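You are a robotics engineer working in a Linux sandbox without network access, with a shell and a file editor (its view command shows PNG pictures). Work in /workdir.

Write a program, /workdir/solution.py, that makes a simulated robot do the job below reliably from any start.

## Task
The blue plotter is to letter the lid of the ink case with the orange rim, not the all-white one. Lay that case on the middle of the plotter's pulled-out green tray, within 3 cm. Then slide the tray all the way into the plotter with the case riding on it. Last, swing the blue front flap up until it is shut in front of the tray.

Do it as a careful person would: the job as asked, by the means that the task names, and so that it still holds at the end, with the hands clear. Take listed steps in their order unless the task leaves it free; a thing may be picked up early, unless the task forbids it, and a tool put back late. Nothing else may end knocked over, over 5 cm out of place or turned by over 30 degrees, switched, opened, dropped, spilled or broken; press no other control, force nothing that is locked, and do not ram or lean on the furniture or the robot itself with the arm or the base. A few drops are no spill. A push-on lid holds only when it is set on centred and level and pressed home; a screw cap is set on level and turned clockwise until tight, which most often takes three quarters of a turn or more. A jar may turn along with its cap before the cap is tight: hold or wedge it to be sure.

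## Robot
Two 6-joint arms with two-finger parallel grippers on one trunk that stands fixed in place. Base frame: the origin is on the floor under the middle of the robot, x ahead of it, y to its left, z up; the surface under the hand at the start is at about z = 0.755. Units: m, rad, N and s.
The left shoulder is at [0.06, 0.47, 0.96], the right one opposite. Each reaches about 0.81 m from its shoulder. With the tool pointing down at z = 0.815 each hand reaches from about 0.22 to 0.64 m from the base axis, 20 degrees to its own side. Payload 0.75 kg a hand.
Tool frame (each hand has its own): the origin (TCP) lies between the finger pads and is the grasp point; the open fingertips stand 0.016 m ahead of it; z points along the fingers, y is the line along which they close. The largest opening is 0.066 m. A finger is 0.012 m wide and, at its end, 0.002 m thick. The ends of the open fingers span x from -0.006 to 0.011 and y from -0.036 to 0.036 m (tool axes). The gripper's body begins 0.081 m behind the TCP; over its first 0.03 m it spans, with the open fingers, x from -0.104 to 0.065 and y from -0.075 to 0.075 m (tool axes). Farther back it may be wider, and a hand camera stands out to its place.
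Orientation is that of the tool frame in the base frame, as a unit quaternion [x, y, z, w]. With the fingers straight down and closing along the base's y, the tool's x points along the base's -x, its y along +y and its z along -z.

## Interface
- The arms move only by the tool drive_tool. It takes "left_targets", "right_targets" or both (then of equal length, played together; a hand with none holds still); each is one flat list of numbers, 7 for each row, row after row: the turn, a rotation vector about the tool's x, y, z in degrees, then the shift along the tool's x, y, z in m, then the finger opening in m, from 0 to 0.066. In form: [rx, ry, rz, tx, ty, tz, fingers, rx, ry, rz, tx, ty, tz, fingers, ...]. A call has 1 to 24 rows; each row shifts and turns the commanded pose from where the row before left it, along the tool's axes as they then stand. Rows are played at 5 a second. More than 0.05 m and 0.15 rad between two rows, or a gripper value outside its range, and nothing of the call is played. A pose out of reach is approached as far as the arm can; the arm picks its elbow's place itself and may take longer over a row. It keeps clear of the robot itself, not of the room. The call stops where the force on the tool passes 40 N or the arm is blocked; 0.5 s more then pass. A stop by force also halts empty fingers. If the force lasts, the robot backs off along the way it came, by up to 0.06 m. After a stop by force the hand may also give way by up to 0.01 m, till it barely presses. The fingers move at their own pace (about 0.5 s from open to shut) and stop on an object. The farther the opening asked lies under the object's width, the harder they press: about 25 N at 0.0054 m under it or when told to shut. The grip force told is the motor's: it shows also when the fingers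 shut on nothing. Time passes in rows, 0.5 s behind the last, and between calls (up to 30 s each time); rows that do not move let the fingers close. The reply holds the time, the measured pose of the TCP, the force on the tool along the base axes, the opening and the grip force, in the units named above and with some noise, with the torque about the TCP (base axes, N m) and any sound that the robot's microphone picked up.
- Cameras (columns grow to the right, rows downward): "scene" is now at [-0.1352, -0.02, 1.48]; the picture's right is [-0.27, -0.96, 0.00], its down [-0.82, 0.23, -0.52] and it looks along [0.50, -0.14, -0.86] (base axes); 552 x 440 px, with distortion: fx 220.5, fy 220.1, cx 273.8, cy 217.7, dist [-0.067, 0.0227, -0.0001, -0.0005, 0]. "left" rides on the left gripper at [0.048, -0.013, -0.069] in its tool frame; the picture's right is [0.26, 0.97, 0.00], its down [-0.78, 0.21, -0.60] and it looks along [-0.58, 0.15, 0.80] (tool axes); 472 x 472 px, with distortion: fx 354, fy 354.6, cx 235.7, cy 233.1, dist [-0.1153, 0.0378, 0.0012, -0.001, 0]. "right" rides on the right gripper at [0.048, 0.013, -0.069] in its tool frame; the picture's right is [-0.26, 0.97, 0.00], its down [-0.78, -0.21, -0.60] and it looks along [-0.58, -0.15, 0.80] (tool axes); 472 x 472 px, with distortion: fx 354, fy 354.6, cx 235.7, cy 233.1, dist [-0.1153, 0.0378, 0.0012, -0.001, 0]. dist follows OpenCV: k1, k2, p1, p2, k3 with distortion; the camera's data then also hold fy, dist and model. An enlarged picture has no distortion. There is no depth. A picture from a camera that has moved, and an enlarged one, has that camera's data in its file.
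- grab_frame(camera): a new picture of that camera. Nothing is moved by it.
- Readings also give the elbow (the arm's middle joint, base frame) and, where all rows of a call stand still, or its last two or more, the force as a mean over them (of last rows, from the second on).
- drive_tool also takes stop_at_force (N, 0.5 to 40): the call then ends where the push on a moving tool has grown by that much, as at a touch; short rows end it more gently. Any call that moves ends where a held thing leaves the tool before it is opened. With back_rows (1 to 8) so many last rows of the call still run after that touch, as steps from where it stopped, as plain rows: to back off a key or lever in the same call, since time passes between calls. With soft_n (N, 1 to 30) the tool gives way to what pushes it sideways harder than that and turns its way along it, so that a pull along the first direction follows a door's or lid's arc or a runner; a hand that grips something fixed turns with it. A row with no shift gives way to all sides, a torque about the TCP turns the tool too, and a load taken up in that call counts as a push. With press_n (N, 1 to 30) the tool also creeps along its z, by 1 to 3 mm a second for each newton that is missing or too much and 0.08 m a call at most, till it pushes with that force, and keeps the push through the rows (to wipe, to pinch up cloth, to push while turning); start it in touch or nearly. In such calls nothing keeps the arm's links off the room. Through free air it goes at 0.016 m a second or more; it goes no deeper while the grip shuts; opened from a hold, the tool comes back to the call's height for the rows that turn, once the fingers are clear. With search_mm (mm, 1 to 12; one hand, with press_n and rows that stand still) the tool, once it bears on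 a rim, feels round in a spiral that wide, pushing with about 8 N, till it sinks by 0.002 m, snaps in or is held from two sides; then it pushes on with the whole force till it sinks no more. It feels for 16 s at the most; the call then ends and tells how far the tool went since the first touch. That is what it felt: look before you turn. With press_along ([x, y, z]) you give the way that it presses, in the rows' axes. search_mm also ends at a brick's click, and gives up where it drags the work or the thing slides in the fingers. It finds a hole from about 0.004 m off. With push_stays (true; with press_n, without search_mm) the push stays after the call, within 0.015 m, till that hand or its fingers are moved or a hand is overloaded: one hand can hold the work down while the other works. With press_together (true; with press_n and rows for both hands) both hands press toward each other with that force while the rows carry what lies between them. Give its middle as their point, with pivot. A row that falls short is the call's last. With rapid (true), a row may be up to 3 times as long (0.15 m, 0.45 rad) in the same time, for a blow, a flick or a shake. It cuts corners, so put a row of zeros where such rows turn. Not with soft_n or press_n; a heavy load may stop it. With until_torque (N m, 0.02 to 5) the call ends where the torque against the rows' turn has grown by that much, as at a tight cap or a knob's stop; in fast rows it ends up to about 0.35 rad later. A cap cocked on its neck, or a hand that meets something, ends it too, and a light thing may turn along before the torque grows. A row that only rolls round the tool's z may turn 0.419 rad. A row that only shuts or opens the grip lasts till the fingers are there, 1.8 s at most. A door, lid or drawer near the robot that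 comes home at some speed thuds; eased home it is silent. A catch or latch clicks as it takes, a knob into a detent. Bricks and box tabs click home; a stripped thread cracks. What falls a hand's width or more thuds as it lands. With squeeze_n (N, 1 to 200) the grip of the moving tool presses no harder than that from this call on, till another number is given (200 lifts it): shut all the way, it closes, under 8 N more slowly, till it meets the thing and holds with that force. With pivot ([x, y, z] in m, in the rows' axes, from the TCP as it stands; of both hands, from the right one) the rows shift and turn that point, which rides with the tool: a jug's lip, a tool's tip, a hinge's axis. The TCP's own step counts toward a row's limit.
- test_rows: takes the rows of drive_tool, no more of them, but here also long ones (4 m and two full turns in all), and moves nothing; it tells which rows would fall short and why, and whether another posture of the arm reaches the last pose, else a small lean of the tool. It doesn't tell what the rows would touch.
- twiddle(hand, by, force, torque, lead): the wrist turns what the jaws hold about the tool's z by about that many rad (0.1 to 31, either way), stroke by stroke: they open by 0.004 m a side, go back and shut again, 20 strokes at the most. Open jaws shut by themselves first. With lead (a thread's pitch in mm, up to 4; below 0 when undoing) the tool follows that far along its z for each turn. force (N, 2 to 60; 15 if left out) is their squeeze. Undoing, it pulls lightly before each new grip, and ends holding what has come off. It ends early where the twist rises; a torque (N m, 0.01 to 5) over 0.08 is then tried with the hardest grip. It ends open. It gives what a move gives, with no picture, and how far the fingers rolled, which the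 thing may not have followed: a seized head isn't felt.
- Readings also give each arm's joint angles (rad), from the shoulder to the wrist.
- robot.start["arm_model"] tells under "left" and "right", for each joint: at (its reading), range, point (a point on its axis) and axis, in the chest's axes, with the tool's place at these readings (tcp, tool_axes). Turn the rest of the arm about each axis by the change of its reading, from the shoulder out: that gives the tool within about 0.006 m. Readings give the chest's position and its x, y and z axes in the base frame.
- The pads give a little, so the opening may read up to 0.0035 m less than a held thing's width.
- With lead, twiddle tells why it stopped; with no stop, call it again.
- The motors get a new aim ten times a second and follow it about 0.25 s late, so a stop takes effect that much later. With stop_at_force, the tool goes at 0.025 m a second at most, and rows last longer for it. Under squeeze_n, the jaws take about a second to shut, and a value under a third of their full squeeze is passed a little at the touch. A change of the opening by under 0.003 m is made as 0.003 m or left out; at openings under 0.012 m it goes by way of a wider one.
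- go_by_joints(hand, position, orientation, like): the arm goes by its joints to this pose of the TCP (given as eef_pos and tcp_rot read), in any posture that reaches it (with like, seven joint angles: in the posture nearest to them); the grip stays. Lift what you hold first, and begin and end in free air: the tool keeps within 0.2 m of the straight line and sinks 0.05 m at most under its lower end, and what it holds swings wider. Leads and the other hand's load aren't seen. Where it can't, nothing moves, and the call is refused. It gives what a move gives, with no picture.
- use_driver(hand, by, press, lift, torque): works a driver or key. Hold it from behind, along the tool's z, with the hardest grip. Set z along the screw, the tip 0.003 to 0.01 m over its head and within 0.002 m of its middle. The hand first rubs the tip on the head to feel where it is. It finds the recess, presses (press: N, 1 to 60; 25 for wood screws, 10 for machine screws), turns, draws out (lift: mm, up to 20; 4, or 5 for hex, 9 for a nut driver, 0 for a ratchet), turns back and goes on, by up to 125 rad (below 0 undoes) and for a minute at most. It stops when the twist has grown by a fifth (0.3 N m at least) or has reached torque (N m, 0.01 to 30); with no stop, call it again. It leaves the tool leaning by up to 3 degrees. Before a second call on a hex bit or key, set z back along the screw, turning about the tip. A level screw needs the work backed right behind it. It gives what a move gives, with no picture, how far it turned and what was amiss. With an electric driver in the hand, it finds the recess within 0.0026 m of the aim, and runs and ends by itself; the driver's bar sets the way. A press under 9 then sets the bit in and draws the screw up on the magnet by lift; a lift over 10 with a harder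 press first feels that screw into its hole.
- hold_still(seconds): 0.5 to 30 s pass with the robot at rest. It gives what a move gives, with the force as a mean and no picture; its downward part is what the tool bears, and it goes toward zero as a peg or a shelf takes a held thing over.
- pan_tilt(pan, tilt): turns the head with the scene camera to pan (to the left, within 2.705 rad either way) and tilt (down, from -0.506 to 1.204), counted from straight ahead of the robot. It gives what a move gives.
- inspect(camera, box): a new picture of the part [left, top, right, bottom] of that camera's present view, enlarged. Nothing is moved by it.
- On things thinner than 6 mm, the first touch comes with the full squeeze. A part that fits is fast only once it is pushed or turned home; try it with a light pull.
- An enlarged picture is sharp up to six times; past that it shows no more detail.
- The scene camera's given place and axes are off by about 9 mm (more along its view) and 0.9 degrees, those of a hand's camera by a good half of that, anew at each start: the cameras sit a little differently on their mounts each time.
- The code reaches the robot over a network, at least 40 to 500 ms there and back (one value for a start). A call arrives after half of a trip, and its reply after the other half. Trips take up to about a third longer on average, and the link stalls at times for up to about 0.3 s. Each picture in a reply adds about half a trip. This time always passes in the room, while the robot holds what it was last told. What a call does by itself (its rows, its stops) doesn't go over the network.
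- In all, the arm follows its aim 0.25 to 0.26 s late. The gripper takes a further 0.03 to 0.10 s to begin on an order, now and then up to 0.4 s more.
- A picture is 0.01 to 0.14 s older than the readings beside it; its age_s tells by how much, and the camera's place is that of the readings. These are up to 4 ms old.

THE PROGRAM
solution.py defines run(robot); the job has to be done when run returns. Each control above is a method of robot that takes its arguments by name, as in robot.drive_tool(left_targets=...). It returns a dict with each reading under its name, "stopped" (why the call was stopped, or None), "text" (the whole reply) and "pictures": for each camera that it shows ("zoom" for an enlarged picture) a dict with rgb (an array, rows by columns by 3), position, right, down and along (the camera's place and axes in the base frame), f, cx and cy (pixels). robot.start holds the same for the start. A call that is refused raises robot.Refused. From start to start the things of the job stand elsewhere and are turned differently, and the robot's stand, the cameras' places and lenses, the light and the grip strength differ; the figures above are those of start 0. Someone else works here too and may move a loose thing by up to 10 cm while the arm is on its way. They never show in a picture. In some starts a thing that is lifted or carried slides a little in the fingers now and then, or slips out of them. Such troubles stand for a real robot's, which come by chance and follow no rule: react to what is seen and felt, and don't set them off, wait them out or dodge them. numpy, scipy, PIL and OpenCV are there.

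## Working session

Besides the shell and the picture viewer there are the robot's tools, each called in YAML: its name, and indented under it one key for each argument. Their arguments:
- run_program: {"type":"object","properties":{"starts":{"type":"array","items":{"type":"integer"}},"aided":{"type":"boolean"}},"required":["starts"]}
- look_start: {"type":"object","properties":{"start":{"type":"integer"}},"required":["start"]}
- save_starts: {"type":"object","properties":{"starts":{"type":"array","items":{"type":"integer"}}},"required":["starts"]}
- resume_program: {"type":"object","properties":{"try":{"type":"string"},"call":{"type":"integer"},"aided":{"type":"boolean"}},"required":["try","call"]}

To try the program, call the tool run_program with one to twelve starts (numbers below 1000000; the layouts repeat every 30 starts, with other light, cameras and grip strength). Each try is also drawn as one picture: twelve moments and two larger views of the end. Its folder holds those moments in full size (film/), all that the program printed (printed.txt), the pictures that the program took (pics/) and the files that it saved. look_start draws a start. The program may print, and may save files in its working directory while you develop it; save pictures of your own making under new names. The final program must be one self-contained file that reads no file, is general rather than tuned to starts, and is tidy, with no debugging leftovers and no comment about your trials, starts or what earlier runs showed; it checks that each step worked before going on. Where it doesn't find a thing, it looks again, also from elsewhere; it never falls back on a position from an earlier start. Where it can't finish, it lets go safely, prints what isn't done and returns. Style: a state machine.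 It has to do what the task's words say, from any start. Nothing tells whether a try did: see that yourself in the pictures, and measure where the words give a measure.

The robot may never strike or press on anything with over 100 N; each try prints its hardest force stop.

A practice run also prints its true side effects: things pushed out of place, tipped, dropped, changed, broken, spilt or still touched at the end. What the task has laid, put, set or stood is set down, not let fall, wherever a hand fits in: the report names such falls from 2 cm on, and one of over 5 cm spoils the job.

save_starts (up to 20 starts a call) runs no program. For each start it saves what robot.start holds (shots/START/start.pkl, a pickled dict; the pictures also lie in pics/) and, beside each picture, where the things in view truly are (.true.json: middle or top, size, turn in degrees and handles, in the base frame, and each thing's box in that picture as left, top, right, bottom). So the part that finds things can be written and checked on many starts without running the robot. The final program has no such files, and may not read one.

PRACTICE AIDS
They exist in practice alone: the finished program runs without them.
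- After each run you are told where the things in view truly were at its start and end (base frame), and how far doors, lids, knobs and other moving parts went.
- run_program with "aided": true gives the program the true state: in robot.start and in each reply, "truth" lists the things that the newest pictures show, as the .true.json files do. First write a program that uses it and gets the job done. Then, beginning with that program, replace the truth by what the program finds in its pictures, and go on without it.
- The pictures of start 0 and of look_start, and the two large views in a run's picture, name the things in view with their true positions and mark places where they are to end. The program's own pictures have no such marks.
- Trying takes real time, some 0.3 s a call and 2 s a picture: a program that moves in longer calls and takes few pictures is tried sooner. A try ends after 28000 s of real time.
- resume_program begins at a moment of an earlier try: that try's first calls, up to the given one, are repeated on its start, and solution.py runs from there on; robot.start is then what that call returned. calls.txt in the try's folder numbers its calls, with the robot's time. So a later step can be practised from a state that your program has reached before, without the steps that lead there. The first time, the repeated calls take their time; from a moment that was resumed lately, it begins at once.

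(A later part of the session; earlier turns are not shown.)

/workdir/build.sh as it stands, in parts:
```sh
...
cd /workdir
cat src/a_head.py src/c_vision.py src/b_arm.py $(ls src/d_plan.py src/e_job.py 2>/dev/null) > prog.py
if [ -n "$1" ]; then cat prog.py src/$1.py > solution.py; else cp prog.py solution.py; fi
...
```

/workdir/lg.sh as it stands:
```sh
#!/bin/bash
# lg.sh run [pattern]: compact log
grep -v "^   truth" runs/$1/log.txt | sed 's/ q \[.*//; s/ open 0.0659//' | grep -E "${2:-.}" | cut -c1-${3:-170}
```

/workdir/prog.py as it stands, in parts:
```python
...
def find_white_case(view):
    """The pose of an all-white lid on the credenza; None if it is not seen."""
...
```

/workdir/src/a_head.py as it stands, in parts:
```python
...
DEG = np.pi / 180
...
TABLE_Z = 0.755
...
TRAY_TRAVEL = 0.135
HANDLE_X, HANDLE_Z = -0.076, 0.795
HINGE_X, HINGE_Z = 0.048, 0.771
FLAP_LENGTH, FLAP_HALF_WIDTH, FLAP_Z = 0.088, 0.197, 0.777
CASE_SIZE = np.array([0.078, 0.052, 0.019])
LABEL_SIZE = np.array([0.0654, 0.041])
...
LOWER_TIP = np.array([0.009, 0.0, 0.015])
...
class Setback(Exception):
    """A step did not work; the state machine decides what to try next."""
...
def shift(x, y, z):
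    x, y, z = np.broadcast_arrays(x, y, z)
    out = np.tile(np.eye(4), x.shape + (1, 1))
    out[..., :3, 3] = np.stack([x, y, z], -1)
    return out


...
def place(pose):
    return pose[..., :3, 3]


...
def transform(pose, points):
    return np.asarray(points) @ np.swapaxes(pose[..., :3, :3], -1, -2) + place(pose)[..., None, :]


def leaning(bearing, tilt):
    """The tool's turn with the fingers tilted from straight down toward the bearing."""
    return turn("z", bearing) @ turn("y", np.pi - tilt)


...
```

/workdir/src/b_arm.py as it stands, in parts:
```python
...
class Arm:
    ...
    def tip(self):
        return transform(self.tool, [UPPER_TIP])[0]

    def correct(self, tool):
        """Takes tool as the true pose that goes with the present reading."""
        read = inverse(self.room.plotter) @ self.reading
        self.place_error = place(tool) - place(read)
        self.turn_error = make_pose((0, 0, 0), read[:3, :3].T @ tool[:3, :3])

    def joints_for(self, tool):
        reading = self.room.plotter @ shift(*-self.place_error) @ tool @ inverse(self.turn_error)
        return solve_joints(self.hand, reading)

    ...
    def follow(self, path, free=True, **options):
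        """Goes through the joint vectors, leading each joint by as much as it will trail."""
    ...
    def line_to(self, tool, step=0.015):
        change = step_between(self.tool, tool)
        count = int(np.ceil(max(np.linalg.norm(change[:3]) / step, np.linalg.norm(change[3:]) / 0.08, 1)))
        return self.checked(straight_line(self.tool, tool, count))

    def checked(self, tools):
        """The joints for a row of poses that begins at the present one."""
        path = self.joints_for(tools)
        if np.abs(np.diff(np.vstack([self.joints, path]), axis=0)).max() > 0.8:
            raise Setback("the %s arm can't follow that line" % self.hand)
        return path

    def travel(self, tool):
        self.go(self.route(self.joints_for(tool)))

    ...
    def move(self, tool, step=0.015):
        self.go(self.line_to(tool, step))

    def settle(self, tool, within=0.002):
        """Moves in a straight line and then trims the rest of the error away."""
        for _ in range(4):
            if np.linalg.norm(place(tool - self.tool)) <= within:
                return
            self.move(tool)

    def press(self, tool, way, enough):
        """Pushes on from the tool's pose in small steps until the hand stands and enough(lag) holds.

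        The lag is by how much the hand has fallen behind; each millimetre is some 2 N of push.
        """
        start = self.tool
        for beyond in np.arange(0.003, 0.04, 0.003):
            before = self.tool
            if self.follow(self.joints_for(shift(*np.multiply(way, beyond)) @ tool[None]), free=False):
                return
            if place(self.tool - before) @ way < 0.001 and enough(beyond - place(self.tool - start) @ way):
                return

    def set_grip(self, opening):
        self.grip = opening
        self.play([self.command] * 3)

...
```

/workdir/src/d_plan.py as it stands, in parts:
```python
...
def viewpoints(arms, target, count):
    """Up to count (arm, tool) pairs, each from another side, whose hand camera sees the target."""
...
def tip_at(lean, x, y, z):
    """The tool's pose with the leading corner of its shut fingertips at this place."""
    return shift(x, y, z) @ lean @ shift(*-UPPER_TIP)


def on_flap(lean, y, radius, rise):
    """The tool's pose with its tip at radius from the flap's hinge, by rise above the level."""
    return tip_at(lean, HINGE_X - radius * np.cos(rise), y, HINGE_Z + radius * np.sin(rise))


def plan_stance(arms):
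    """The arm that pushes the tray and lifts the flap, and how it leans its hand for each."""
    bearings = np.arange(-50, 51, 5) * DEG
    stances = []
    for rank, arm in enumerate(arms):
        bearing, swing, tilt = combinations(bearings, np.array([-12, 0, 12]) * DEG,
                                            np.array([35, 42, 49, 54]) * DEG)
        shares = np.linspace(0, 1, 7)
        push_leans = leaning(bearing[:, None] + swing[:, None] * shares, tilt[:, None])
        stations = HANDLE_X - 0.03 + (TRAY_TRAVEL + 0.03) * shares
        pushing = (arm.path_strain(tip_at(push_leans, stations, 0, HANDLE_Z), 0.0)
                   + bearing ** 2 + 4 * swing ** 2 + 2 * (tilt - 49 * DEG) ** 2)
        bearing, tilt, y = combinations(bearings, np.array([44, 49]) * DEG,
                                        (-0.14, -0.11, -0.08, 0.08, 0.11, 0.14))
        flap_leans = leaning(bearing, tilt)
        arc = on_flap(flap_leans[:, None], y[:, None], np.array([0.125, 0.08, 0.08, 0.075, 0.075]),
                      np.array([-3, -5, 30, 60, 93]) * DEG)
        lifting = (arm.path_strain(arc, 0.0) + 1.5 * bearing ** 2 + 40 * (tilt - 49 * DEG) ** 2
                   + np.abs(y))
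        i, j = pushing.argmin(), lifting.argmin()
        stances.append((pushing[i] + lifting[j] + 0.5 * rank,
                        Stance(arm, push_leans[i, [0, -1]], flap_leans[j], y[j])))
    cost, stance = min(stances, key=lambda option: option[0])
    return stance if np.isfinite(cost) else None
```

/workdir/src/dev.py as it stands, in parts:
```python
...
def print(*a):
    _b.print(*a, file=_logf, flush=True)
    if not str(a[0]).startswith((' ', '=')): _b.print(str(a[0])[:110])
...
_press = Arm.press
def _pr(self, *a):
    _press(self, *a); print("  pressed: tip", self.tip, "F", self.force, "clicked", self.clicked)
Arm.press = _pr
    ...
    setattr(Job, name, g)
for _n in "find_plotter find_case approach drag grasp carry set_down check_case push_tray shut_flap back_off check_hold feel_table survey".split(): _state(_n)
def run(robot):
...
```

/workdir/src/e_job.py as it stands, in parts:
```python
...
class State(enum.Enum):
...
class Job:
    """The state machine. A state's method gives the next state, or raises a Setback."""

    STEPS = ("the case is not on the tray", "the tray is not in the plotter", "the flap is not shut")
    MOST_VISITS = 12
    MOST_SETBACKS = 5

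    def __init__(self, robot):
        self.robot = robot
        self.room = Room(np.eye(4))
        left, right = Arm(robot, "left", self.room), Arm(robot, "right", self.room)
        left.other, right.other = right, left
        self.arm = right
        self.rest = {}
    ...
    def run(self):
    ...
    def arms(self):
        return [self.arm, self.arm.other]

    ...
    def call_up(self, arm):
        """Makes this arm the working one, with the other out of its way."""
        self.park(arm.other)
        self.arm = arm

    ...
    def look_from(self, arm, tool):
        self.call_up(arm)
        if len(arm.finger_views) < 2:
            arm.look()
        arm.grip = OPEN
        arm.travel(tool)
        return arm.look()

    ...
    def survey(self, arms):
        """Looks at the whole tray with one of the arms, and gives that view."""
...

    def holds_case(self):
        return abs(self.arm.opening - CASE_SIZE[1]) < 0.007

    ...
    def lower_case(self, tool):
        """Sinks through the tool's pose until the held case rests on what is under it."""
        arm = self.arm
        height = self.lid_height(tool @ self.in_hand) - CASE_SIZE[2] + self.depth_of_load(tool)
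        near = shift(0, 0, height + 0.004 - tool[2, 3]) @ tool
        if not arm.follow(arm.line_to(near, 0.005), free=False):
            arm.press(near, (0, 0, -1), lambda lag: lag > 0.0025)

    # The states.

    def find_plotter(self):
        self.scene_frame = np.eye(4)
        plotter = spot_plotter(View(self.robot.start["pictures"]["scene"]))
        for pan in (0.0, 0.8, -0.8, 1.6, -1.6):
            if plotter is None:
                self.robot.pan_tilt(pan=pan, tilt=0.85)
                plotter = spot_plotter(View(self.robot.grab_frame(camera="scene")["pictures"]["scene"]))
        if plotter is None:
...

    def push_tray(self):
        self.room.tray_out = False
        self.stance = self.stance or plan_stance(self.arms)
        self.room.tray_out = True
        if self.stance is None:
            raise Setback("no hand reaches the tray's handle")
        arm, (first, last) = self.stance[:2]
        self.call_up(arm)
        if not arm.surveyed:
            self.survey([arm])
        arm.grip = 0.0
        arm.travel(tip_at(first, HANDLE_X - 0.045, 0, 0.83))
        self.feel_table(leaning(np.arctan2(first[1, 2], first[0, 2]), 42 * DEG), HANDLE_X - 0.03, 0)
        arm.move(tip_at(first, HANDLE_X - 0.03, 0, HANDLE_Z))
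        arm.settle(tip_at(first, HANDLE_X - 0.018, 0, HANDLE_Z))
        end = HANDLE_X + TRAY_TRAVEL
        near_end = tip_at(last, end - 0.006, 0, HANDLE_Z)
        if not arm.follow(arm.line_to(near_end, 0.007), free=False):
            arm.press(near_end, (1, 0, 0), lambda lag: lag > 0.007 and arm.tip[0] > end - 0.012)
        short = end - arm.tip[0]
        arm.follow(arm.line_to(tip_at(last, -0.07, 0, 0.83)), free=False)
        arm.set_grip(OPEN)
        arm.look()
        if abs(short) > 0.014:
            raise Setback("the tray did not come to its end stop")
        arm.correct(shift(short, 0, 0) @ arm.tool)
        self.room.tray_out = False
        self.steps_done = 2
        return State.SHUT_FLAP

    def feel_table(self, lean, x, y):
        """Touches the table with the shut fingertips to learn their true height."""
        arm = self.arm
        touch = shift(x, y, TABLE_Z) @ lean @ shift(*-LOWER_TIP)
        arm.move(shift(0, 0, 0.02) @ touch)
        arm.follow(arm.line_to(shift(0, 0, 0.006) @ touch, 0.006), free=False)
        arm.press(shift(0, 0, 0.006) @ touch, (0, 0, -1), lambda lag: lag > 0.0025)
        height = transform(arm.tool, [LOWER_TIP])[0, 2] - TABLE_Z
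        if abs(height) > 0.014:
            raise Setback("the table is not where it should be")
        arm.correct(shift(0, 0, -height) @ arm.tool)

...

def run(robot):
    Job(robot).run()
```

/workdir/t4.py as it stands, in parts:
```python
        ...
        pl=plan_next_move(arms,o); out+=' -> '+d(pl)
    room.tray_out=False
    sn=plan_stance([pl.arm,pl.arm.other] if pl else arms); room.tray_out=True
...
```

View /workdir/v/a.png

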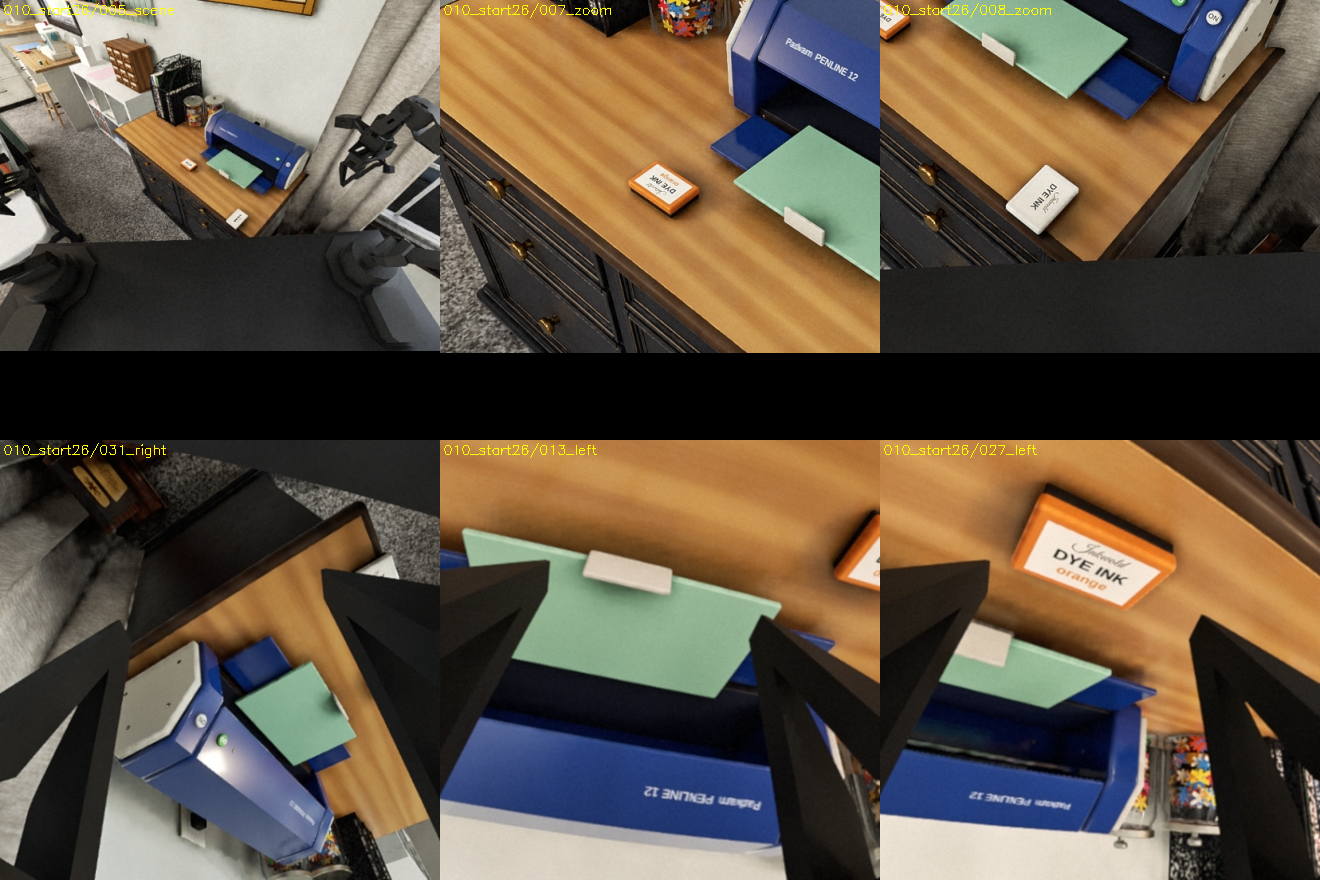

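```bash
cd /workdir && python3 - <<'EOF'
import re
p='src/b_arm.py'; s=open(p).read()
a=s.index('    def press(self'); b=s.index('    def set_grip')
s=s[:a]+'''    def press(self, tool, way, lag, reach):
        """Goes to the tool's pose and feels its way on. Tells whether it met something within reach.

        It has met something at a click, or when it stands and has fallen behind by lag; each
        millimetre of that is 1 to 2 N of push.
        """
        if self.follow(self.line_to(tool, 0.006), free=False):
            return True
        start = self.tool
        for beyond in np.arange(0.003, reach + lag + 0.003, 0.003):
            before = self.tool
            if self.clicked or self.follow(self.joints_for(shift(*np.multiply(way, beyond)) @ tool[None]),
                                           free=False):
                return True
            gone = place(self.tool - start) @ way
            if place(self.tool - before) @ way < 0.001 and beyond - gone > lag:
                return True
            if gone > reach:
                break
        return False

'''+s[b:]
open(p,'w').write(s)

p='src/e_job.py'; s=open(p).read()
s=s.replace('''        near = shift(0, 0, height + 0.004 - tool[2, 3]) @ tool
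        if not arm.follow(arm.line_to(near, 0.005), free=False):
            arm.press(near, (0, 0, -1), lambda lag: lag > 0.0025)
''','''        arm.press(shift(0, 0, height + 0.004 - tool[2, 3]) @ tool, (0, 0, -1), lag=0.0025, reach=0.035)
''')
a=s.index('    def push_tray(self')
b=s.index('def run(robot)')
s=s[:a]+'''    def push_tray(self):
        if self.stance is None:
            self.sight_white_case()
            self.stance = plan_stance(self.arms)
        if self.stance is None:
            raise Setback("no hand reaches the tray's handle")
        arm, (first, last) = self.stance[:2]
        self.call_up(arm)
        if not arm.surveyed:
            self.survey([arm])
        arm.grip = 0.0
        arm.travel(tip_at(first, HANDLE_X - 0.045, 0, 0.83))
        self.feel_table(leaning(np.arctan2(first[1, 2], first[0, 2]), 42 * DEG), HANDLE_X - 0.035, 0)
        arm.move(tip_at(first, HANDLE_X - 0.035, 0, HANDLE_Z))
        arm.settle(tip_at(first, HANDLE_X - 0.02, 0, HANDLE_Z))
        end = HANDLE_X + TRAY_TRAVEL
        met = arm.press(tip_at(last, end - 0.008, 0, HANDLE_Z), (1, 0, 0), lag=0.01, reach=0.03)
        short = end - arm.tip[0]
        arm.follow(arm.line_to(tip_at(last, -0.07, 0, 0.83)), free=False)
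        if not met or abs(short) > 0.022:
            raise Setback("the tray did not come to its end stop")
        arm.correct(shift(short, 0, 0) @ arm.tool)
        self.room.tray_out = False
        self.steps_done = 2
        return State.SHUT_FLAP

    def shut_flap(self):
        arm, _, lean, y = self.stance
        edge = HINGE_X - FLAP_LENGTH
        arm.grip, arm.clicked = 0.0, False
        arm.travel(tip_at(lean, edge - 0.04, y, 0.81))
        self.feel_table(lean, edge - 0.03, y)
        arm.settle(tip_at(lean, edge - 0.018, y, UNDER_FLAP_Z), 0.0015)
        if arm.press(tip_at(lean, edge - 0.003, y, UNDER_FLAP_Z), (1, 0, 0), lag=0.002, reach=0.022):
            arm.correct(shift(edge + 0.004 - arm.tip[0], 0, 0) @ arm.tool)
        arm.follow(arm.checked(on_flap(lean, y, 0.077, np.linspace(0, 55, 14) * DEG)), free=False)
        arm.follow(arm.line_to(on_flap(lean, y, 0.08, 42 * DEG), 0.008), free=False)
        arm.settle(on_flap(lean, y, 0.075, 45 * DEG), 0.003)
        arc = on_flap(lean, y, 0.075, np.linspace(48, 88, 12) * DEG)
        if not arm.follow(arm.checked(arc[:-1]), free=False):
            arm.press(arc[-1], (1, 0, 0), lag=0.04, reach=0.016)
        arm.follow(arm.line_to(tip_at(lean, -0.06, y, 0.85)), free=False)
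        if not arm.clicked:
            raise Setback("the flap did not click shut")
        self.steps_done = 3
        return State.DONE


'''+s[b:]
s=s.replace('''    # The states.
''','''    def feel_table(self, lean, x, y):
        """Touches the table with the shut fingertips to learn their true height."""
        arm = self.arm
        touch = shift(x, y, TABLE_Z) @ lean @ shift(*-LOWER_TIP)
        arm.move(shift(0, 0, 0.024) @ touch)
        if not arm.press(shift(0, 0, 0.009) @ touch, (0, 0, -1), lag=0.0025, reach=0.03):
            raise Setback("the table is not where it should be")
        arm.correct(shift(0, 0, TABLE_Z - transform(arm.tool, [LOWER_TIP])[0, 2]) @ arm.tool)

    # The states.
''')
s=s.replace('''    def holds_case(self):''','''    def sight_white_case(self):
        """Looks over the front of the credenza for the white case, so as to keep off it."""
        for y in (-0.15, 0.15):
            for arm, tool in viewpoints([self.arm], (-0.15, y, TABLE_Z), 1):
                case = find_white_case(self.look_from(arm, tool))
                if case is not None:
                    self.room.white_case = case
                    return

    def holds_case(self):''')
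s=s.replace("MOST_VISITS = 12","MOST_VISITS = 20").replace("MOST_SETBACKS = 5","MOST_SETBACKS = 6")
open(p,'w').write(s)

p='src/a_head.py'; s=open(p).read()
s=s.replace("FLAP_LENGTH, FLAP_HALF_WIDTH, FLAP_Z = 0.088, 0.197, 0.777\n","FLAP_LENGTH, FLAP_HALF_WIDTH = 0.088, 0.197\nFLAP_Z, UNDER_FLAP_Z = 0.777, 0.766\n")
open(p,'w').write(s)

p='src/d_plan.py'; s=open(p).read()
s=s.replace('''    stances = []
    for rank, arm in enumerate(arms):
        bearing, swing''','''    stances = []
    room = arms[0].room
    room.tray_out = False
    for rank, arm in enumerate(arms):
        bearing, swing''')
s=s.replace('''    cost, stance = min(stances''','''    room.tray_out = True
    cost, stance = min(stances''')
open(p,'w').write(s)

p='src/dev.py'; s=open(p).read()
s=s.replace('''def _pr(self, *a):
    _press(self, *a); print("  pressed: tip", self.tip, "F", self.force, "clicked", self.clicked)''','''def _pr(self, *a, **k):
    r = _press(self, *a, **k); print("  pressed", r, "tip", self.tip, "F", self.force, "clicked", self.clicked); return r''')
s=s.replace("check_hold feel_table survey","check_hold feel_table survey sight_white_case")
open(p,'w').write(s)
EOF
sed -i 's/^    room.tray_out=False$/    pass/' t4.py
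./build.sh dev && python3 t4.py 1 5 26
```

```text
1 0.1s left c0.46 tilt33 roll0 goal(0.000 0.000 -30) | left push b-15 t54 flap b0 t49 y0.08
5 0.6s left c3.08 tilt18 roll0 goal(-0.185 -0.065 -15) -> right c0.61 tilt25 roll0 goal(0.000 0.000 30) | right push b20 t49 flap b0 t49 y-0.08
26 0.8s left DRAG c4.36 tilt29 len 0.080 -> left c3.36 tilt18 roll0 goal(-0.185 -0.030 45) -> right c0.40 tilt25 roll0 goal(0.000 0.000 30) | right push b20 t49 flap b0 t49 y-0.08
```

run_program:
  starts: [26,5,11,3,16,1]

```text
start 26: the program ran to its end; ended at 165 s after 114 calls; force stops 0; side effects: none; picture: runs/011_start26/film.png
truly, at the start (base frame, m): shut ink case middle [0.607, 0.107, 0.764], turned 47.0 degrees; pen plotter mat top [0.562, -0.117, 0.787], turned -135.0 degrees; pen plotter bed middle [0.56, -0.115, 0.784], slid to 0.135 (shut 0.0, open 0.135); pen plotter flap middle [0.564, -0.119, 0.774], turned to 90.0 degrees (shut 0.0, open 90.0); pen plotter power button middle [0.46, -0.328, 0.895], slid to -0.0 (shut 0.0, open 0.003); pen plotter start button middle [0.495, -0.293, 0.895], slid to -0.0 (shut 0.0, open 0.003); pen plotter middle [0.658, -0.212, 0.839], turned -135.0 degrees; shut ink case middle [0.288, -0.104, 0.764], turned 135.0 degrees
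truly, at the end (base frame, m): shut ink case middle [0.653, -0.215, 0.796], turned -4.0 degrees; pen plotter mat top [0.658, -0.212, 0.787], turned -135.0 degrees; pen plotter bed middle [0.656, -0.21, 0.784], slid to 0.0 (shut 0.0, open 0.135); pen plotter flap middle [0.598, -0.153, 0.816], turned to -0.0 degrees (shut 0.0, open 90.0); pen plotter power button middle [0.46, -0.328, 0.895], slid to -0.0 (shut 0.0, open 0.003); pen plotter start button middle [0.495, -0.293, 0.895], slid to -0.0 (shut 0.0, open 0.003); shut ink case middle [0.288, -0.104, 0.764], turned 135.0 degrees
truly, parts that move: pen plotter bed slides from 0 (shut) to 135 (open) mm: 135 at the start, -0 to 135 on the way, 0 at the end; pen plotter flap turns from 0 (shut) to 90 (open) degrees: 90 at the start, -0 to 90 on the way, -0 at the end; pen plotter power button slides from 0 (shut) to 3 (open) mm: -0 at the start, -0 to -0 on the way, -0 at the end; pen plotter start button slides from 0 (shut) to 3 (open) mm: -0 at the start, -0 to -0 on the way, -0 at the end; credenza top right drawer slides from 0 (shut) to 315 (open) mm: 0 at the start, 0 to 0 on the way, 0 at the end; credenza top left drawer slides from 0 (shut) to 315 (open) mm: 0 at the start, 0 to 0 on the way, 0 at the end; credenza middle right drawer slides from 0 (shut) to 315 (open) mm: 0 at the start, 0 to 0 on the way, 0 at the end; pen plotter pen slides from 0 (shut) to 6 (open) mm: -0 at the start, -0 to -0 on the way, -0 at the end
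CARRY: the right arm was stopped: stopped in row 8 (right hand): the held thing left the tool; the commanded p
Done.

start 5: the program ran to its end; ended at 145 s after 113 calls; force stops 0; side effects: none; picture: runs/011_start5/film.png
truly, at the start (base frame, m): shut ink case middle [0.582, 0.168, 0.764], turned 135.0 degrees; pen plotter mat top [0.562, -0.117, 0.787], turned -135.0 degrees; pen plotter bed middle [0.56, -0.115, 0.784], slid to 0.135 (shut 0.0, open 0.135); pen plotter flap middle [0.564, -0.119, 0.774], turned to 90.0 degrees (shut 0.0, open 90.0); pen plotter power button middle [0.46, -0.328, 0.895], slid to -0.0 (shut 0.0, open 0.003); pen plotter start button middle [0.495, -0.293, 0.895], slid to -0.0 (shut 0.0, open 0.003); shut ink case middle [0.299, -0.115, 0.764], turned 135.0 degrees; pen plotter middle [0.658, -0.212, 0.839], turned -135.0 degrees
truly, at the end (base frame, m): shut ink case middle [0.657, -0.21, 0.796], turned 163.0 degrees; pen plotter mat top [0.658, -0.212, 0.787], turned -135.0 degrees; pen plotter bed middle [0.656, -0.21, 0.784], slid to 0.0 (shut 0.0, open 0.135); pen plotter flap middle [0.598, -0.153, 0.816], turned to -0.0 degrees (shut 0.0, open 90.0); pen plotter power button middle [0.46, -0.328, 0.895], slid to -0.0 (shut 0.0, open 0.003); pen plotter start button middle [0.495, -0.293, 0.895], slid to -0.0 (shut 0.0, open 0.003); pen plotter carriage middle [0.552, -0.318, 0.839], slid to 0.15 (shut -0.17, open 0.17); shut ink case middle [0.299, -0.115, 0.764], turned 135.0 degrees
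truly, parts that move: pen plotter bed slides from 0 (shut) to 135 (open) mm: 135 at the start, -0 to 135 on the way, 0 at the end; pen plotter flap turns from 0 (shut) to 90 (open) degrees: 90 at the start, -0 to 90 on the way, -0 at the end; pen plotter power button slides from 0 (shut) to 3 (open) mm: -0 at the start, -0 to -0 on the way, -0 at the end; pen plotter start button slides from 0 (shut) to 3 (open) mm: -0 at the start, -0 to -0 on the way, -0 at the end; credenza top right drawer slides from 0 (shut) to 315 (open) mm: 0 at the start, 0 to 0 on the way, 0 at the end; pen plotter carriage slides from -170 (shut) to 170 (open) mm: 150 at the start, 150 to 150 on the way, 150 at the end; credenza top left drawer slides from 0 (shut) to 315 (open) mm: 0 at the start, 0 to 0 on the way, 0 at the end; credenza middle right drawer slides from 0 (shut) to 315 (open) mm: 0 at the start, 0 to 0 on the way, 0 at the end
GRASP: the case is not where it was
Done.

start 11: the program ran to its end; ended at 136 s after 110 calls; force stops 0; side effects: none; picture: runs/011_start11/film.png
truly, at the start (base frame, m): shut ink case middle [0.561, 0.105, 0.764], turned 47.0 degrees; pen plotter mat top [0.562, -0.117, 0.787], turned -135.0 degrees; pen plotter bed middle [0.56, -0.115, 0.784], slid to 0.135 (shut 0.0, open 0.135); pen plotter flap middle [0.564, -0.119, 0.774], turned to 90.0 degrees (shut 0.0, open 90.0); pen plotter power button middle [0.46, -0.328, 0.895], slid to -0.0 (shut 0.0, open 0.003); pen plotter start button middle [0.495, -0.293, 0.895], slid to -0.0 (shut 0.0, open 0.003); shut ink case middle [0.31, -0.199, 0.764], turned 135.0 degrees; pen plotter middle [0.658, -0.212, 0.839], turned -135.0 degrees
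truly, at the end (base frame, m): shut ink case middle [0.657, -0.207, 0.796], turned -17.0 degrees; pen plotter mat top [0.658, -0.212, 0.787], turned -135.0 degrees; pen plotter bed middle [0.656, -0.21, 0.784], slid to 0.0 (shut 0.0, open 0.135); pen plotter flap middle [0.598, -0.153, 0.816], turned to -0.0 degrees (shut 0.0, open 90.0); pen plotter power button middle [0.46, -0.329, 0.895], slid to -0.0 (shut 0.0, open 0.003); pen plotter start button middle [0.495, -0.293, 0.895], slid to -0.0 (shut 0.0, open 0.003); shut ink case middle [0.31, -0.199, 0.764], turned 135.0 degrees; pen plotter carriage middle [0.552, -0.318, 0.839], slid to 0.15 (shut -0.17, open 0.17)
truly, parts that move: pen plotter bed slides from 0 (shut) to 135 (open) mm: 135 at the start, -0 to 135 on the way, 0 at the end; pen plotter flap turns from 0 (shut) to 90 (open) degrees: 90 at the start, -0 to 90 on the way, -0 at the end; pen plotter power button slides from 0 (shut) to 3 (open) mm: -0 at the start, -0 to -0 on the way, -0 at the end; pen plotter start button slides from 0 (shut) to 3 (open) mm: -0 at the start, -0 to -0 on the way, -0 at the end; credenza top right drawer slides from 0 (shut) to 315 (open) mm: 0 at the start, 0 to 0 on the way, 0 at the end; credenza top left drawer slides from 0 (shut) to 315 (open) mm: 0 at the start, 0 to 0 on the way, 0 at the end; credenza middle right drawer slides from 0 (shut) to 315 (open) mm: 0 at the start, 0 to 0 on the way, 0 at the end; pen plotter carriage slides from -170 (shut) to 170 (open) mm: 150 at the start, 150 to 150 on the way, 150 at the end
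Done.

start 3: the program ran to its end; ended at 103 s after 79 calls; force stops 0; side effects: none; picture: runs/011_start3/film.png
truly, at the start (base frame, m): shut ink case middle [0.302, -0.399, 0.764], turned 88.0 degrees; pen plotter mat top [0.48, -0.585, 0.787], turned -90.0 degrees; pen plotter bed middle [0.477, -0.585, 0.784], slid to 0.135 (shut 0.0, open 0.135); pen plotter flap middle [0.483, -0.585, 0.774], turned to 90.0 degrees (shut 0.0, open 90.0); craft book middle [0.64, 0.042, 0.9], turned -90.0 degrees; jar lid middle [0.635, -0.14, 0.919], turned 180.0 degrees; craft book middle [0.64, 0.067, 0.896], turned -90.0 degrees; craft book middle [0.64, -0.054, 0.858], turned -90.0 degrees; craft book middle [0.64, -0.029, 0.854], turned -90.0 degrees; craft book middle [0.64, 0.092, 0.892], turned -90.0 degrees; mesh magazine file middle [0.65, -0.028, 0.92], turned -90.0 degrees; wired paper posy middle [0.635, -0.14, 0.861], turned -60.0 degrees; mesh magazine file middle [0.65, 0.068, 0.92], turned -90.0 degrees; wired paper posy middle [0.635, -0.14, 0.832], turned -100.0 degrees; flower jar middle [0.635, -0.14, 0.83], turned 180.0 degrees; wired paper posy middle [0.635, -0.14, 0.803], turned -140.0 degrees
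truly, at the end (base frame, m): shut ink case middle [0.617, -0.593, 0.796], turned 13.0 degrees; pen plotter bed middle [0.612, -0.585, 0.784], slid to 0.0 (shut 0.0, open 0.135); pen plotter flap middle [0.531, -0.585, 0.816], turned to -0.0 degrees (shut 0.0, open 90.0); shut ink case middle [0.324, -0.77, 0.764], turned -180.0 degrees
truly, parts that move: pen plotter bed slides from 0 (shut) to 135 (open) mm: 135 at the start, -0 to 135 on the way, 0 at the end; pen plotter flap turns from 0 (shut) to 90 (open) degrees: 90 at the start, -0 to 90 on the way, -0 at the end; pen plotter start button slides from 0 (shut) to 3 (open) mm: -0 at the start, -0 to -0 on the way, -0 at the end; pen plotter power button slides from 0 (shut) to 3 (open) mm: -0 at the start, -0 to -0 on the way, -0 at the end; credenza top right drawer slides from 0 (shut) to 315 (open) mm: 0 at the start, 0 to 0 on the way, 0 at the end; credenza top left drawer slides from 0 (shut) to 315 (open) mm: 0 at the start, 0 to 0 on the way, 0 at the end; pen plotter carriage slides from -170 (shut) to 170 (open) mm: 150 at the start, 150 to 150 on the way, 150 at the end; pen plotter pen holder slides from -40 (shut) to 40 (open) mm: -0 at the start, -0 to -0 on the way, 0 at the end
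Done.

start 16: the program ran to its end; ended at 106 s after 80 calls; force stops 0; side effects: none; picture: runs/011_start16/film.png
truly, at the start (base frame, m): shut ink case middle [0.45, -0.65, 0.764], turned 89.0 degrees; pen plotter mat top [0.265, -0.73, 0.787], turned -180.0 degrees; pen plotter bed middle [0.265, -0.727, 0.784], slid to 0.135 (shut 0.0, open 0.135); pen plotter flap middle [0.265, -0.733, 0.774], turned to 90.0 degrees (shut 0.0, open 90.0); credenza top right drawer middle [0.266, -0.703, 0.621], slid to 0.0 (shut 0.0, open 0.315); pen plotter middle [0.265, -0.865, 0.839], turned -180.0 degrees
truly, at the end (base frame, m): shut ink case middle [0.274, -0.86, 0.796], turned 92.0 degrees; pen plotter mat top [0.265, -0.865, 0.787], turned 180.0 degrees; pen plotter bed middle [0.265, -0.862, 0.784], slid to 0.0001 (shut 0.0, open 0.135); pen plotter flap middle [0.265, -0.781, 0.816], turned to -0.0 degrees (shut 0.0, open 90.0); pen plotter start button middle [0.093, -0.808, 0.895], slid to -0.0 (shut 0.0, open 0.003); pen plotter power button middle [0.043, -0.808, 0.895], slid to -0.0 (shut 0.0, open 0.003)
truly, parts that move: pen plotter bed slides from 0 (shut) to 135 (open) mm: 135 at the start, -0 to 135 on the way, 0.1 at the end; pen plotter flap turns from 0 (shut) to 90 (open) degrees: 90 at the start, -0 to 90 on the way, -0 at the end; credenza top right drawer slides from 0 (shut) to 315 (open) mm: 0 at the start, 0 to 0 on the way, 0 at the end; pen plotter start button slides from 0 (shut) to 3 (open) mm: -0 at the start, -0 to -0 on the way, -0 at the end; pen plotter power button slides from 0 (shut) to 3 (open) mm: -0 at the start, -0 to -0 on the way, -0 at the end; credenza top left drawer slides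 from 0 (shut) to 315 (open) mm: 0 at the start, 0 to 0 on the way, 0 at the end; credenza middle right drawer slides from 0 (shut) to 315 (open) mm: 0 at the start, 0 to 0 on the way, 0 at the end; credenza middle left drawer slides from 0 (shut) to 315 (open) mm: 0 at the start, 0 to 0 on the way, 0 at the end
Done.

start 1: the program ran to its end; ended at 133 s after 85 calls; force stops 0; side effects: none; picture: runs/011_start1/film.png
truly, at the start (base frame, m): shut ink case middle [0.292, 0.263, 0.764], turned 178.0 degrees; pen plotter mat top [0.48, -0.035, 0.787], turned -90.0 degrees; pen plotter bed middle [0.477, -0.035, 0.784], slid to 0.135 (shut 0.0, open 0.135); pen plotter flap middle [0.483, -0.035, 0.774], turned to 90.0 degrees (shut 0.0, open 90.0); shut ink case middle [0.36, -0.184, 0.764], turned -180.0 degrees; pen plotter start button middle [0.557, -0.207, 0.895], slid to -0.0 (shut 0.0, open 0.003); pen plotter power button middle [0.557, -0.257, 0.895], slid to -0.0 (shut 0.0, open 0.003); pen plotter middle [0.615, -0.035, 0.839], turned -90.0 degrees; jar lid middle [0.635, 0.41, 0.919], turned 180.0 degrees; jar lid middle [0.705, 0.305, 0.934], turned -180.0 degrees
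truly, at the end (base frame, m): shut ink case middle [0.613, -0.033, 0.796], turned 149.0 degrees; pen plotter mat top [0.615, -0.035, 0.787], turned -90.0 degrees; pen plotter bed middle [0.612, -0.035, 0.784], slid to 0.0 (shut 0.0, open 0.135); pen plotter flap middle [0.531, -0.035, 0.816], turned to -0.0 degrees (shut 0.0, open 90.0); shut ink case middle [0.36, -0.184, 0.764], turned -180.0 degrees; pen plotter power button middle [0.557, -0.257, 0.895], slid to -0.0 (shut 0.0, open 0.003); pen plotter start button middle [0.557, -0.207, 0.895], slid to -0.0 (shut 0.0, open 0.003)
truly, parts that move: pen plotter bed slides from 0 (shut) to 135 (open) mm: 135 at the start, -0 to 135 on the way, 0 at the end; pen plotter flap turns from 0 (shut) to 90 (open) degrees: 90 at the start, -0 to 90 on the way, -0 at the end; pen plotter start button slides from 0 (shut) to 3 (open) mm: -0 at the start, -0 to -0 on the way, -0 at the end; pen plotter power button slides from 0 (shut) to 3 (open) mm: -0 at the start, -0 to -0 on the way, -0 at the end; credenza top right drawer slides from 0 (shut) to 315 (open) mm: 0 at the start, 0 to 0 on the way, 0 at the end; pen plotter carriage slides from -170 (shut) to 170 (open) mm: 150 at the start, 150 to 150 on the way, 150 at the end; pen plotter pen holder slides from -40 (shut) to 40 (open) mm: 0 at the start, 0 to 0 on the way, -0 at the end; pen plotter pen slides from 0 (shut) to 6 (open) mm: -0 at the start, -0 to -0 on the way, -0 at the end
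APPROACH: the case is not where it was
Done.
```

```bash
cd /workdir && R="in hand|STOP|SOUND|pressed|plan_next|^[A-Z]|find_|==|correct"; for s in 5 1; do echo "------ $s"; ./lg.sh 011_start$s "$R" 125 | grep -v "== feel\|== check_hold\|== survey" | sed 's/-> place_err.*//' ; done
```

```text
------ 5
== find_plotter  (call 0, t 0.0)
== find_case  (call 5, t 5.4)
  find_orange_case -> (-0.1878 0.2184 0.7727) h-179.6 s0.6 [0.2s]
  find_white_case -> None [0.2s]
  find_white_case -> (-0.1965 -0.1906 0.7853) h179.4 s2.0 [0.2s]
== approach  (call 7, t 5.4)
  plan_next_move -> Transfer left cost 3.07 tilt 18 roll 0 goal (-0.1850 -0.0650 0.7740) h-180.0 s0.0 [0.6s]
  #11 correct by [  1.2 -10.9   4.1] mm [ 0.5 -0.1  0.3] deg 
  find_orange_case -> (-0.1870 0.2129 0.7748) h-0.2 s0.7 [0.2s]
  #13 correct by [-0.5 -0.5 -1.2] mm [-0.4 -0.5  0.1] deg 
== grasp  (call 13, t 17.3)
  find_orange_case -> (-0.1875 0.2129 0.7747) h-0.2 s0.1 [0.2s]
  #16 correct by [-0.  -0.  -0.8] mm [-0.1 -0.1  0. ] deg 
  find_orange_case -> (-0.1877 0.2129 0.7743) h-0.2 s0.1 [0.2s]
  #18 correct by [-0.   0.  -0.3] mm [ 0.1 -0.  -0. ] deg 
== carry  (call 19, t 23.6)
  find_orange_case -> (-0.1921 0.2156 0.7840) h-0.1 s1.3 [0.1s]
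  in hand vs plan [ 0.9838 -0.4656 -0.0744  0.2087 -0.0174  0.1899]
  find_orange_case -> (-0.1872 -0.0618 0.7738) h-0.8 s0.7 [0.2s]
  in hand vs plan [  1.1248  -0.4641 -10.4205   0.4548   1.1828  -0.2509]
== set_down  (call 24, t 30.6)
  pressed True tip [-0.1764 -0.0638  0.7743] F [-11.2  19.7   5.6] clicked False
  find_orange_case -> (-0.1830 -0.0614 0.7719) h0.2 s0.6 [0.2s]
  #31 correct by [0.5 0.7 2.4] mm [ 0.5  0.3 -0.1] deg 
== approach  (call 31, t 38.5)
  plan_next_move -> Transfer right cost 0.48 tilt 25 roll 0 goal (0.0000 0.0000 0.8060) h-150.0 s0.0 [0.1s]
  #36 correct by [  6.8 -10.1   3.7] mm [-1.6  4.4  2.3] deg 
  find_orange_case -> (-0.1816 -0.0566 0.7778) h1.0 s3.5 [0.1s]
  #38 correct by [-1.1  3.6 -4.7] mm [ 3.1 -1.  -1.5] deg 
== grasp  (call 38, t 52.3)
  find_orange_case -> None [0.1s]
GRASP: the case is not where it was
== back_off  (call 43, t 56.9)
== find_case  (call 44, t 58.7)
  find_orange_case -> (-0.1364 -0.1078 0.7726) h-0.4 s1.9 [0.3s]
  #46 correct by [ 2.8 -6.2  4.1] mm [-1.9 -0.2 -0. ] deg 
== approach  (call 46, t 60.3)
  plan_next_move -> Transfer right cost 0.33 tilt 25 roll 0 goal (0.0000 0.0000 0.8060) h-150.0 s0.0 [0.1s]
  find_orange_case -> (-0.1379 -0.1048 0.7775) h1.3 s1.7 [0.2s]
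  #48 correct by [ 0.2  2.2 -3.3] mm [ 1.5  0.1 -0.7] deg 
== grasp  (call 48, t 63.2)
  find_orange_case -> (-0.1401 -0.1063 0.7748) h1.9 s0.7 [0.1s]
  #51 correct by [-0.1 -0.3 -0.8] mm [-0.5 -0.3  0.3] deg 
  find_orange_case -> (-0.1400 -0.1071 0.7747) h-177.9 s0.2 [0.1s]
  #53 correct by [-0.  -0.  -0.7] mm [-0.1 -0.1  0.1] deg 
== carry  (call 54, t 69.4)
  find_orange_case -> (-0.1406 -0.1073 0.7926) h-178.1 s0.3 [0.1s]
  in hand vs plan [ 2.2606  0.3277  0.0418  0.2317 -0.1224 -0.0024]
  find_orange_case -> (-0.0025 -0.0050 0.8190) h-150.2 s1.4 [0.1s]
  in hand vs plan [ 2.664   0.3565 -2.3239 -0.0949  2.0508 -0.089 ]
== set_down  (call 59, t 75.2)
  pressed True tip [0.0078 0.0077 0.7981] F [4.4 4.1 8.4] clicked False
== check_case  (call 66, t 83.4)
  #68 correct by [-1.4  1.3  4.6] mm [-1.9  1.2  2.1] deg 
  find_orange_case -> (-0.0012 0.0023 0.8051) h27.8 s1.1 [0.2s]
== push_tray  (call 68, t 85.0)
== sight_white_case  (call 68, t 85.0)
  find_white_case -> (-0.1912 -0.1734 0.7751) h-0.3 s1.9 [0.3s]
  pressed True tip [-0.103   0.0048  0.7705] F [ -9.9 -18.2   9.5] clicked False
  #75 correct by [ 0.   0.  -8.4] mm [-0.  0.  0.] deg 
  pressed True tip [0.0483 0.0032 0.7957] F [11.9 21.2 -9.1] clicked False
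  #84 correct by [10.7  0.   0. ] mm [-0.  0.  0.] deg 
== shut_flap  (call 84, t 109.2)
  pressed True tip [-0.0626 -0.0802  0.763 ] F [-12.3 -19.9  11.1] clicked False
  #91 correct by [ 0.  0. -0.] mm [ 0. -0.  0.] deg 
  pressed True tip [-0.0314 -0.0808  0.7663] F [ 3.6 10.7 -8.5] clicked False
  #100 correct by [-4.6  0.   0. ] mm [0. 0. 0.] deg 
   SOUND heard: click
  pressed True tip [ 0.0492 -0.0777  0.8429] F [ 8.3 21.8 -7.9] clicked True
Done.
------ 1
== find_plotter  (call 0, t 0.0)
== find_case  (call 5, t 7.5)
  find_orange_case -> (-0.1857 0.2992 0.7710) h178.4 s1.1 [0.2s]
  find_white_case -> None [0.2s]
  find_white_case -> (-0.1206 -0.1489 0.7717) h180.0 s1.6 [0.3s]
== approach  (call 7, t 7.5)
  plan_next_move -> Transfer left cost 0.70 tilt 25 roll 0 goal (0.0000 0.0000 0.8060) h-30.0 s0.0 [0.1s]
  #10 correct by [-12.4  -5.8   0.6] mm [ 1.  -0.8 -3. ] deg 
  find_orange_case -> None [0.1s]
APPROACH: the case is not where it was
== back_off  (call 13, t 23.5)
== find_case  (call 14, t 25.9)
  find_orange_case -> (-0.1579 0.2115 0.7709) h-1.0 s0.9 [0.1s]
  #17 correct by [-2.3  1.9  1. ] mm [ 0.6 -0.7 -0. ] deg 
== approach  (call 17, t 34.5)
  plan_next_move -> Transfer left cost 0.30 tilt 33 roll 0 goal (0.0000 0.0000 0.8060) h150.0 s0.0 [0.1s]
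  find_orange_case -> (-0.1518 0.2128 0.7784) h-0.3 s1.8 [0.1s]
  #19 correct by [ 1.8 -0.3 -2.3] mm [-0.2  1.8  0.1] deg 
== grasp  (call 19, t 37.8)
  find_orange_case -> (-0.1522 0.2109 0.7749) h-0.3 s0.1 [0.1s]
  #21 correct by [ 0.1  0.  -0.8] mm [ 0.   0.1 -0. ] deg 
  find_orange_case -> (-0.1522 0.2102 0.7747) h-0.4 s0.2 [0.1s]
  #23 correct by [ 0.  -0.  -0.7] mm [-0.1  0.2  0.1] deg 
== carry  (call 24, t 44.2)
  find_orange_case -> (-0.1527 0.2136 0.7887) h-0.0 s1.0 [0.1s]
  in hand vs plan [ 0.1318 -0.2466  0.6844 -0.1413  0.19    0.064 ]
  find_orange_case -> (-0.0020 0.0013 0.8148) h-29.6 s0.5 [0.1s]
  in hand vs plan [ 0.1629 -0.2143  0.7259 -0.1859  0.264   0.026 ]
== set_down  (call 29, t 51.6)
  pressed True tip [ 0.0067 -0.0041  0.7948] F [ 2.7 -3.   4.6] clicked False
== check_case  (call 35, t 60.4)
  #37 correct by [0.  0.2 2.2] mm [-0.4 -1.8  0.1] deg 
  find_orange_case -> (-0.0008 0.0019 0.8044) h-31.1 s0.8 [0.1s]
== push_tray  (call 37, t 62.5)
== sight_white_case  (call 37, t 62.5)
  find_white_case -> (-0.1196 -0.1508 0.7712) h-0.4 s0.8 [0.1s]
  pressed True tip [-0.1023 -0.0031  0.7654] F [-6.  15.5 11.7] clicked False
  #46 correct by [ 0.   0.  -3.3] mm [0. 0. 0.] deg 
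  pressed True tip [ 0.0609 -0.0095  0.7895] F [-20.5  19.1   6.8] clicked False
  #59 correct by [-1.9  0.   0. ] mm [-0.  0. -0.] deg 
== shut_flap  (call 59, t 96.4)
  pressed True tip [-0.0636  0.0783  0.7636] F [-8.4 10.8  9.8] clicked False
  #67 correct by [ 0.   0.  -0.6] mm [ 0.  0. -0.] deg 
  pressed True tip [-0.0347  0.0789  0.7663] F [-13.5  14.8   7.1] clicked False
  #75 correct by [-1.3  0.   0. ] mm [-0. -0.  0.] deg 
   SOUND heard: click
  pressed True tip [0.0475 0.0735 0.8447] F [-13.3  12.9   2.4] clicked True
Done.
```

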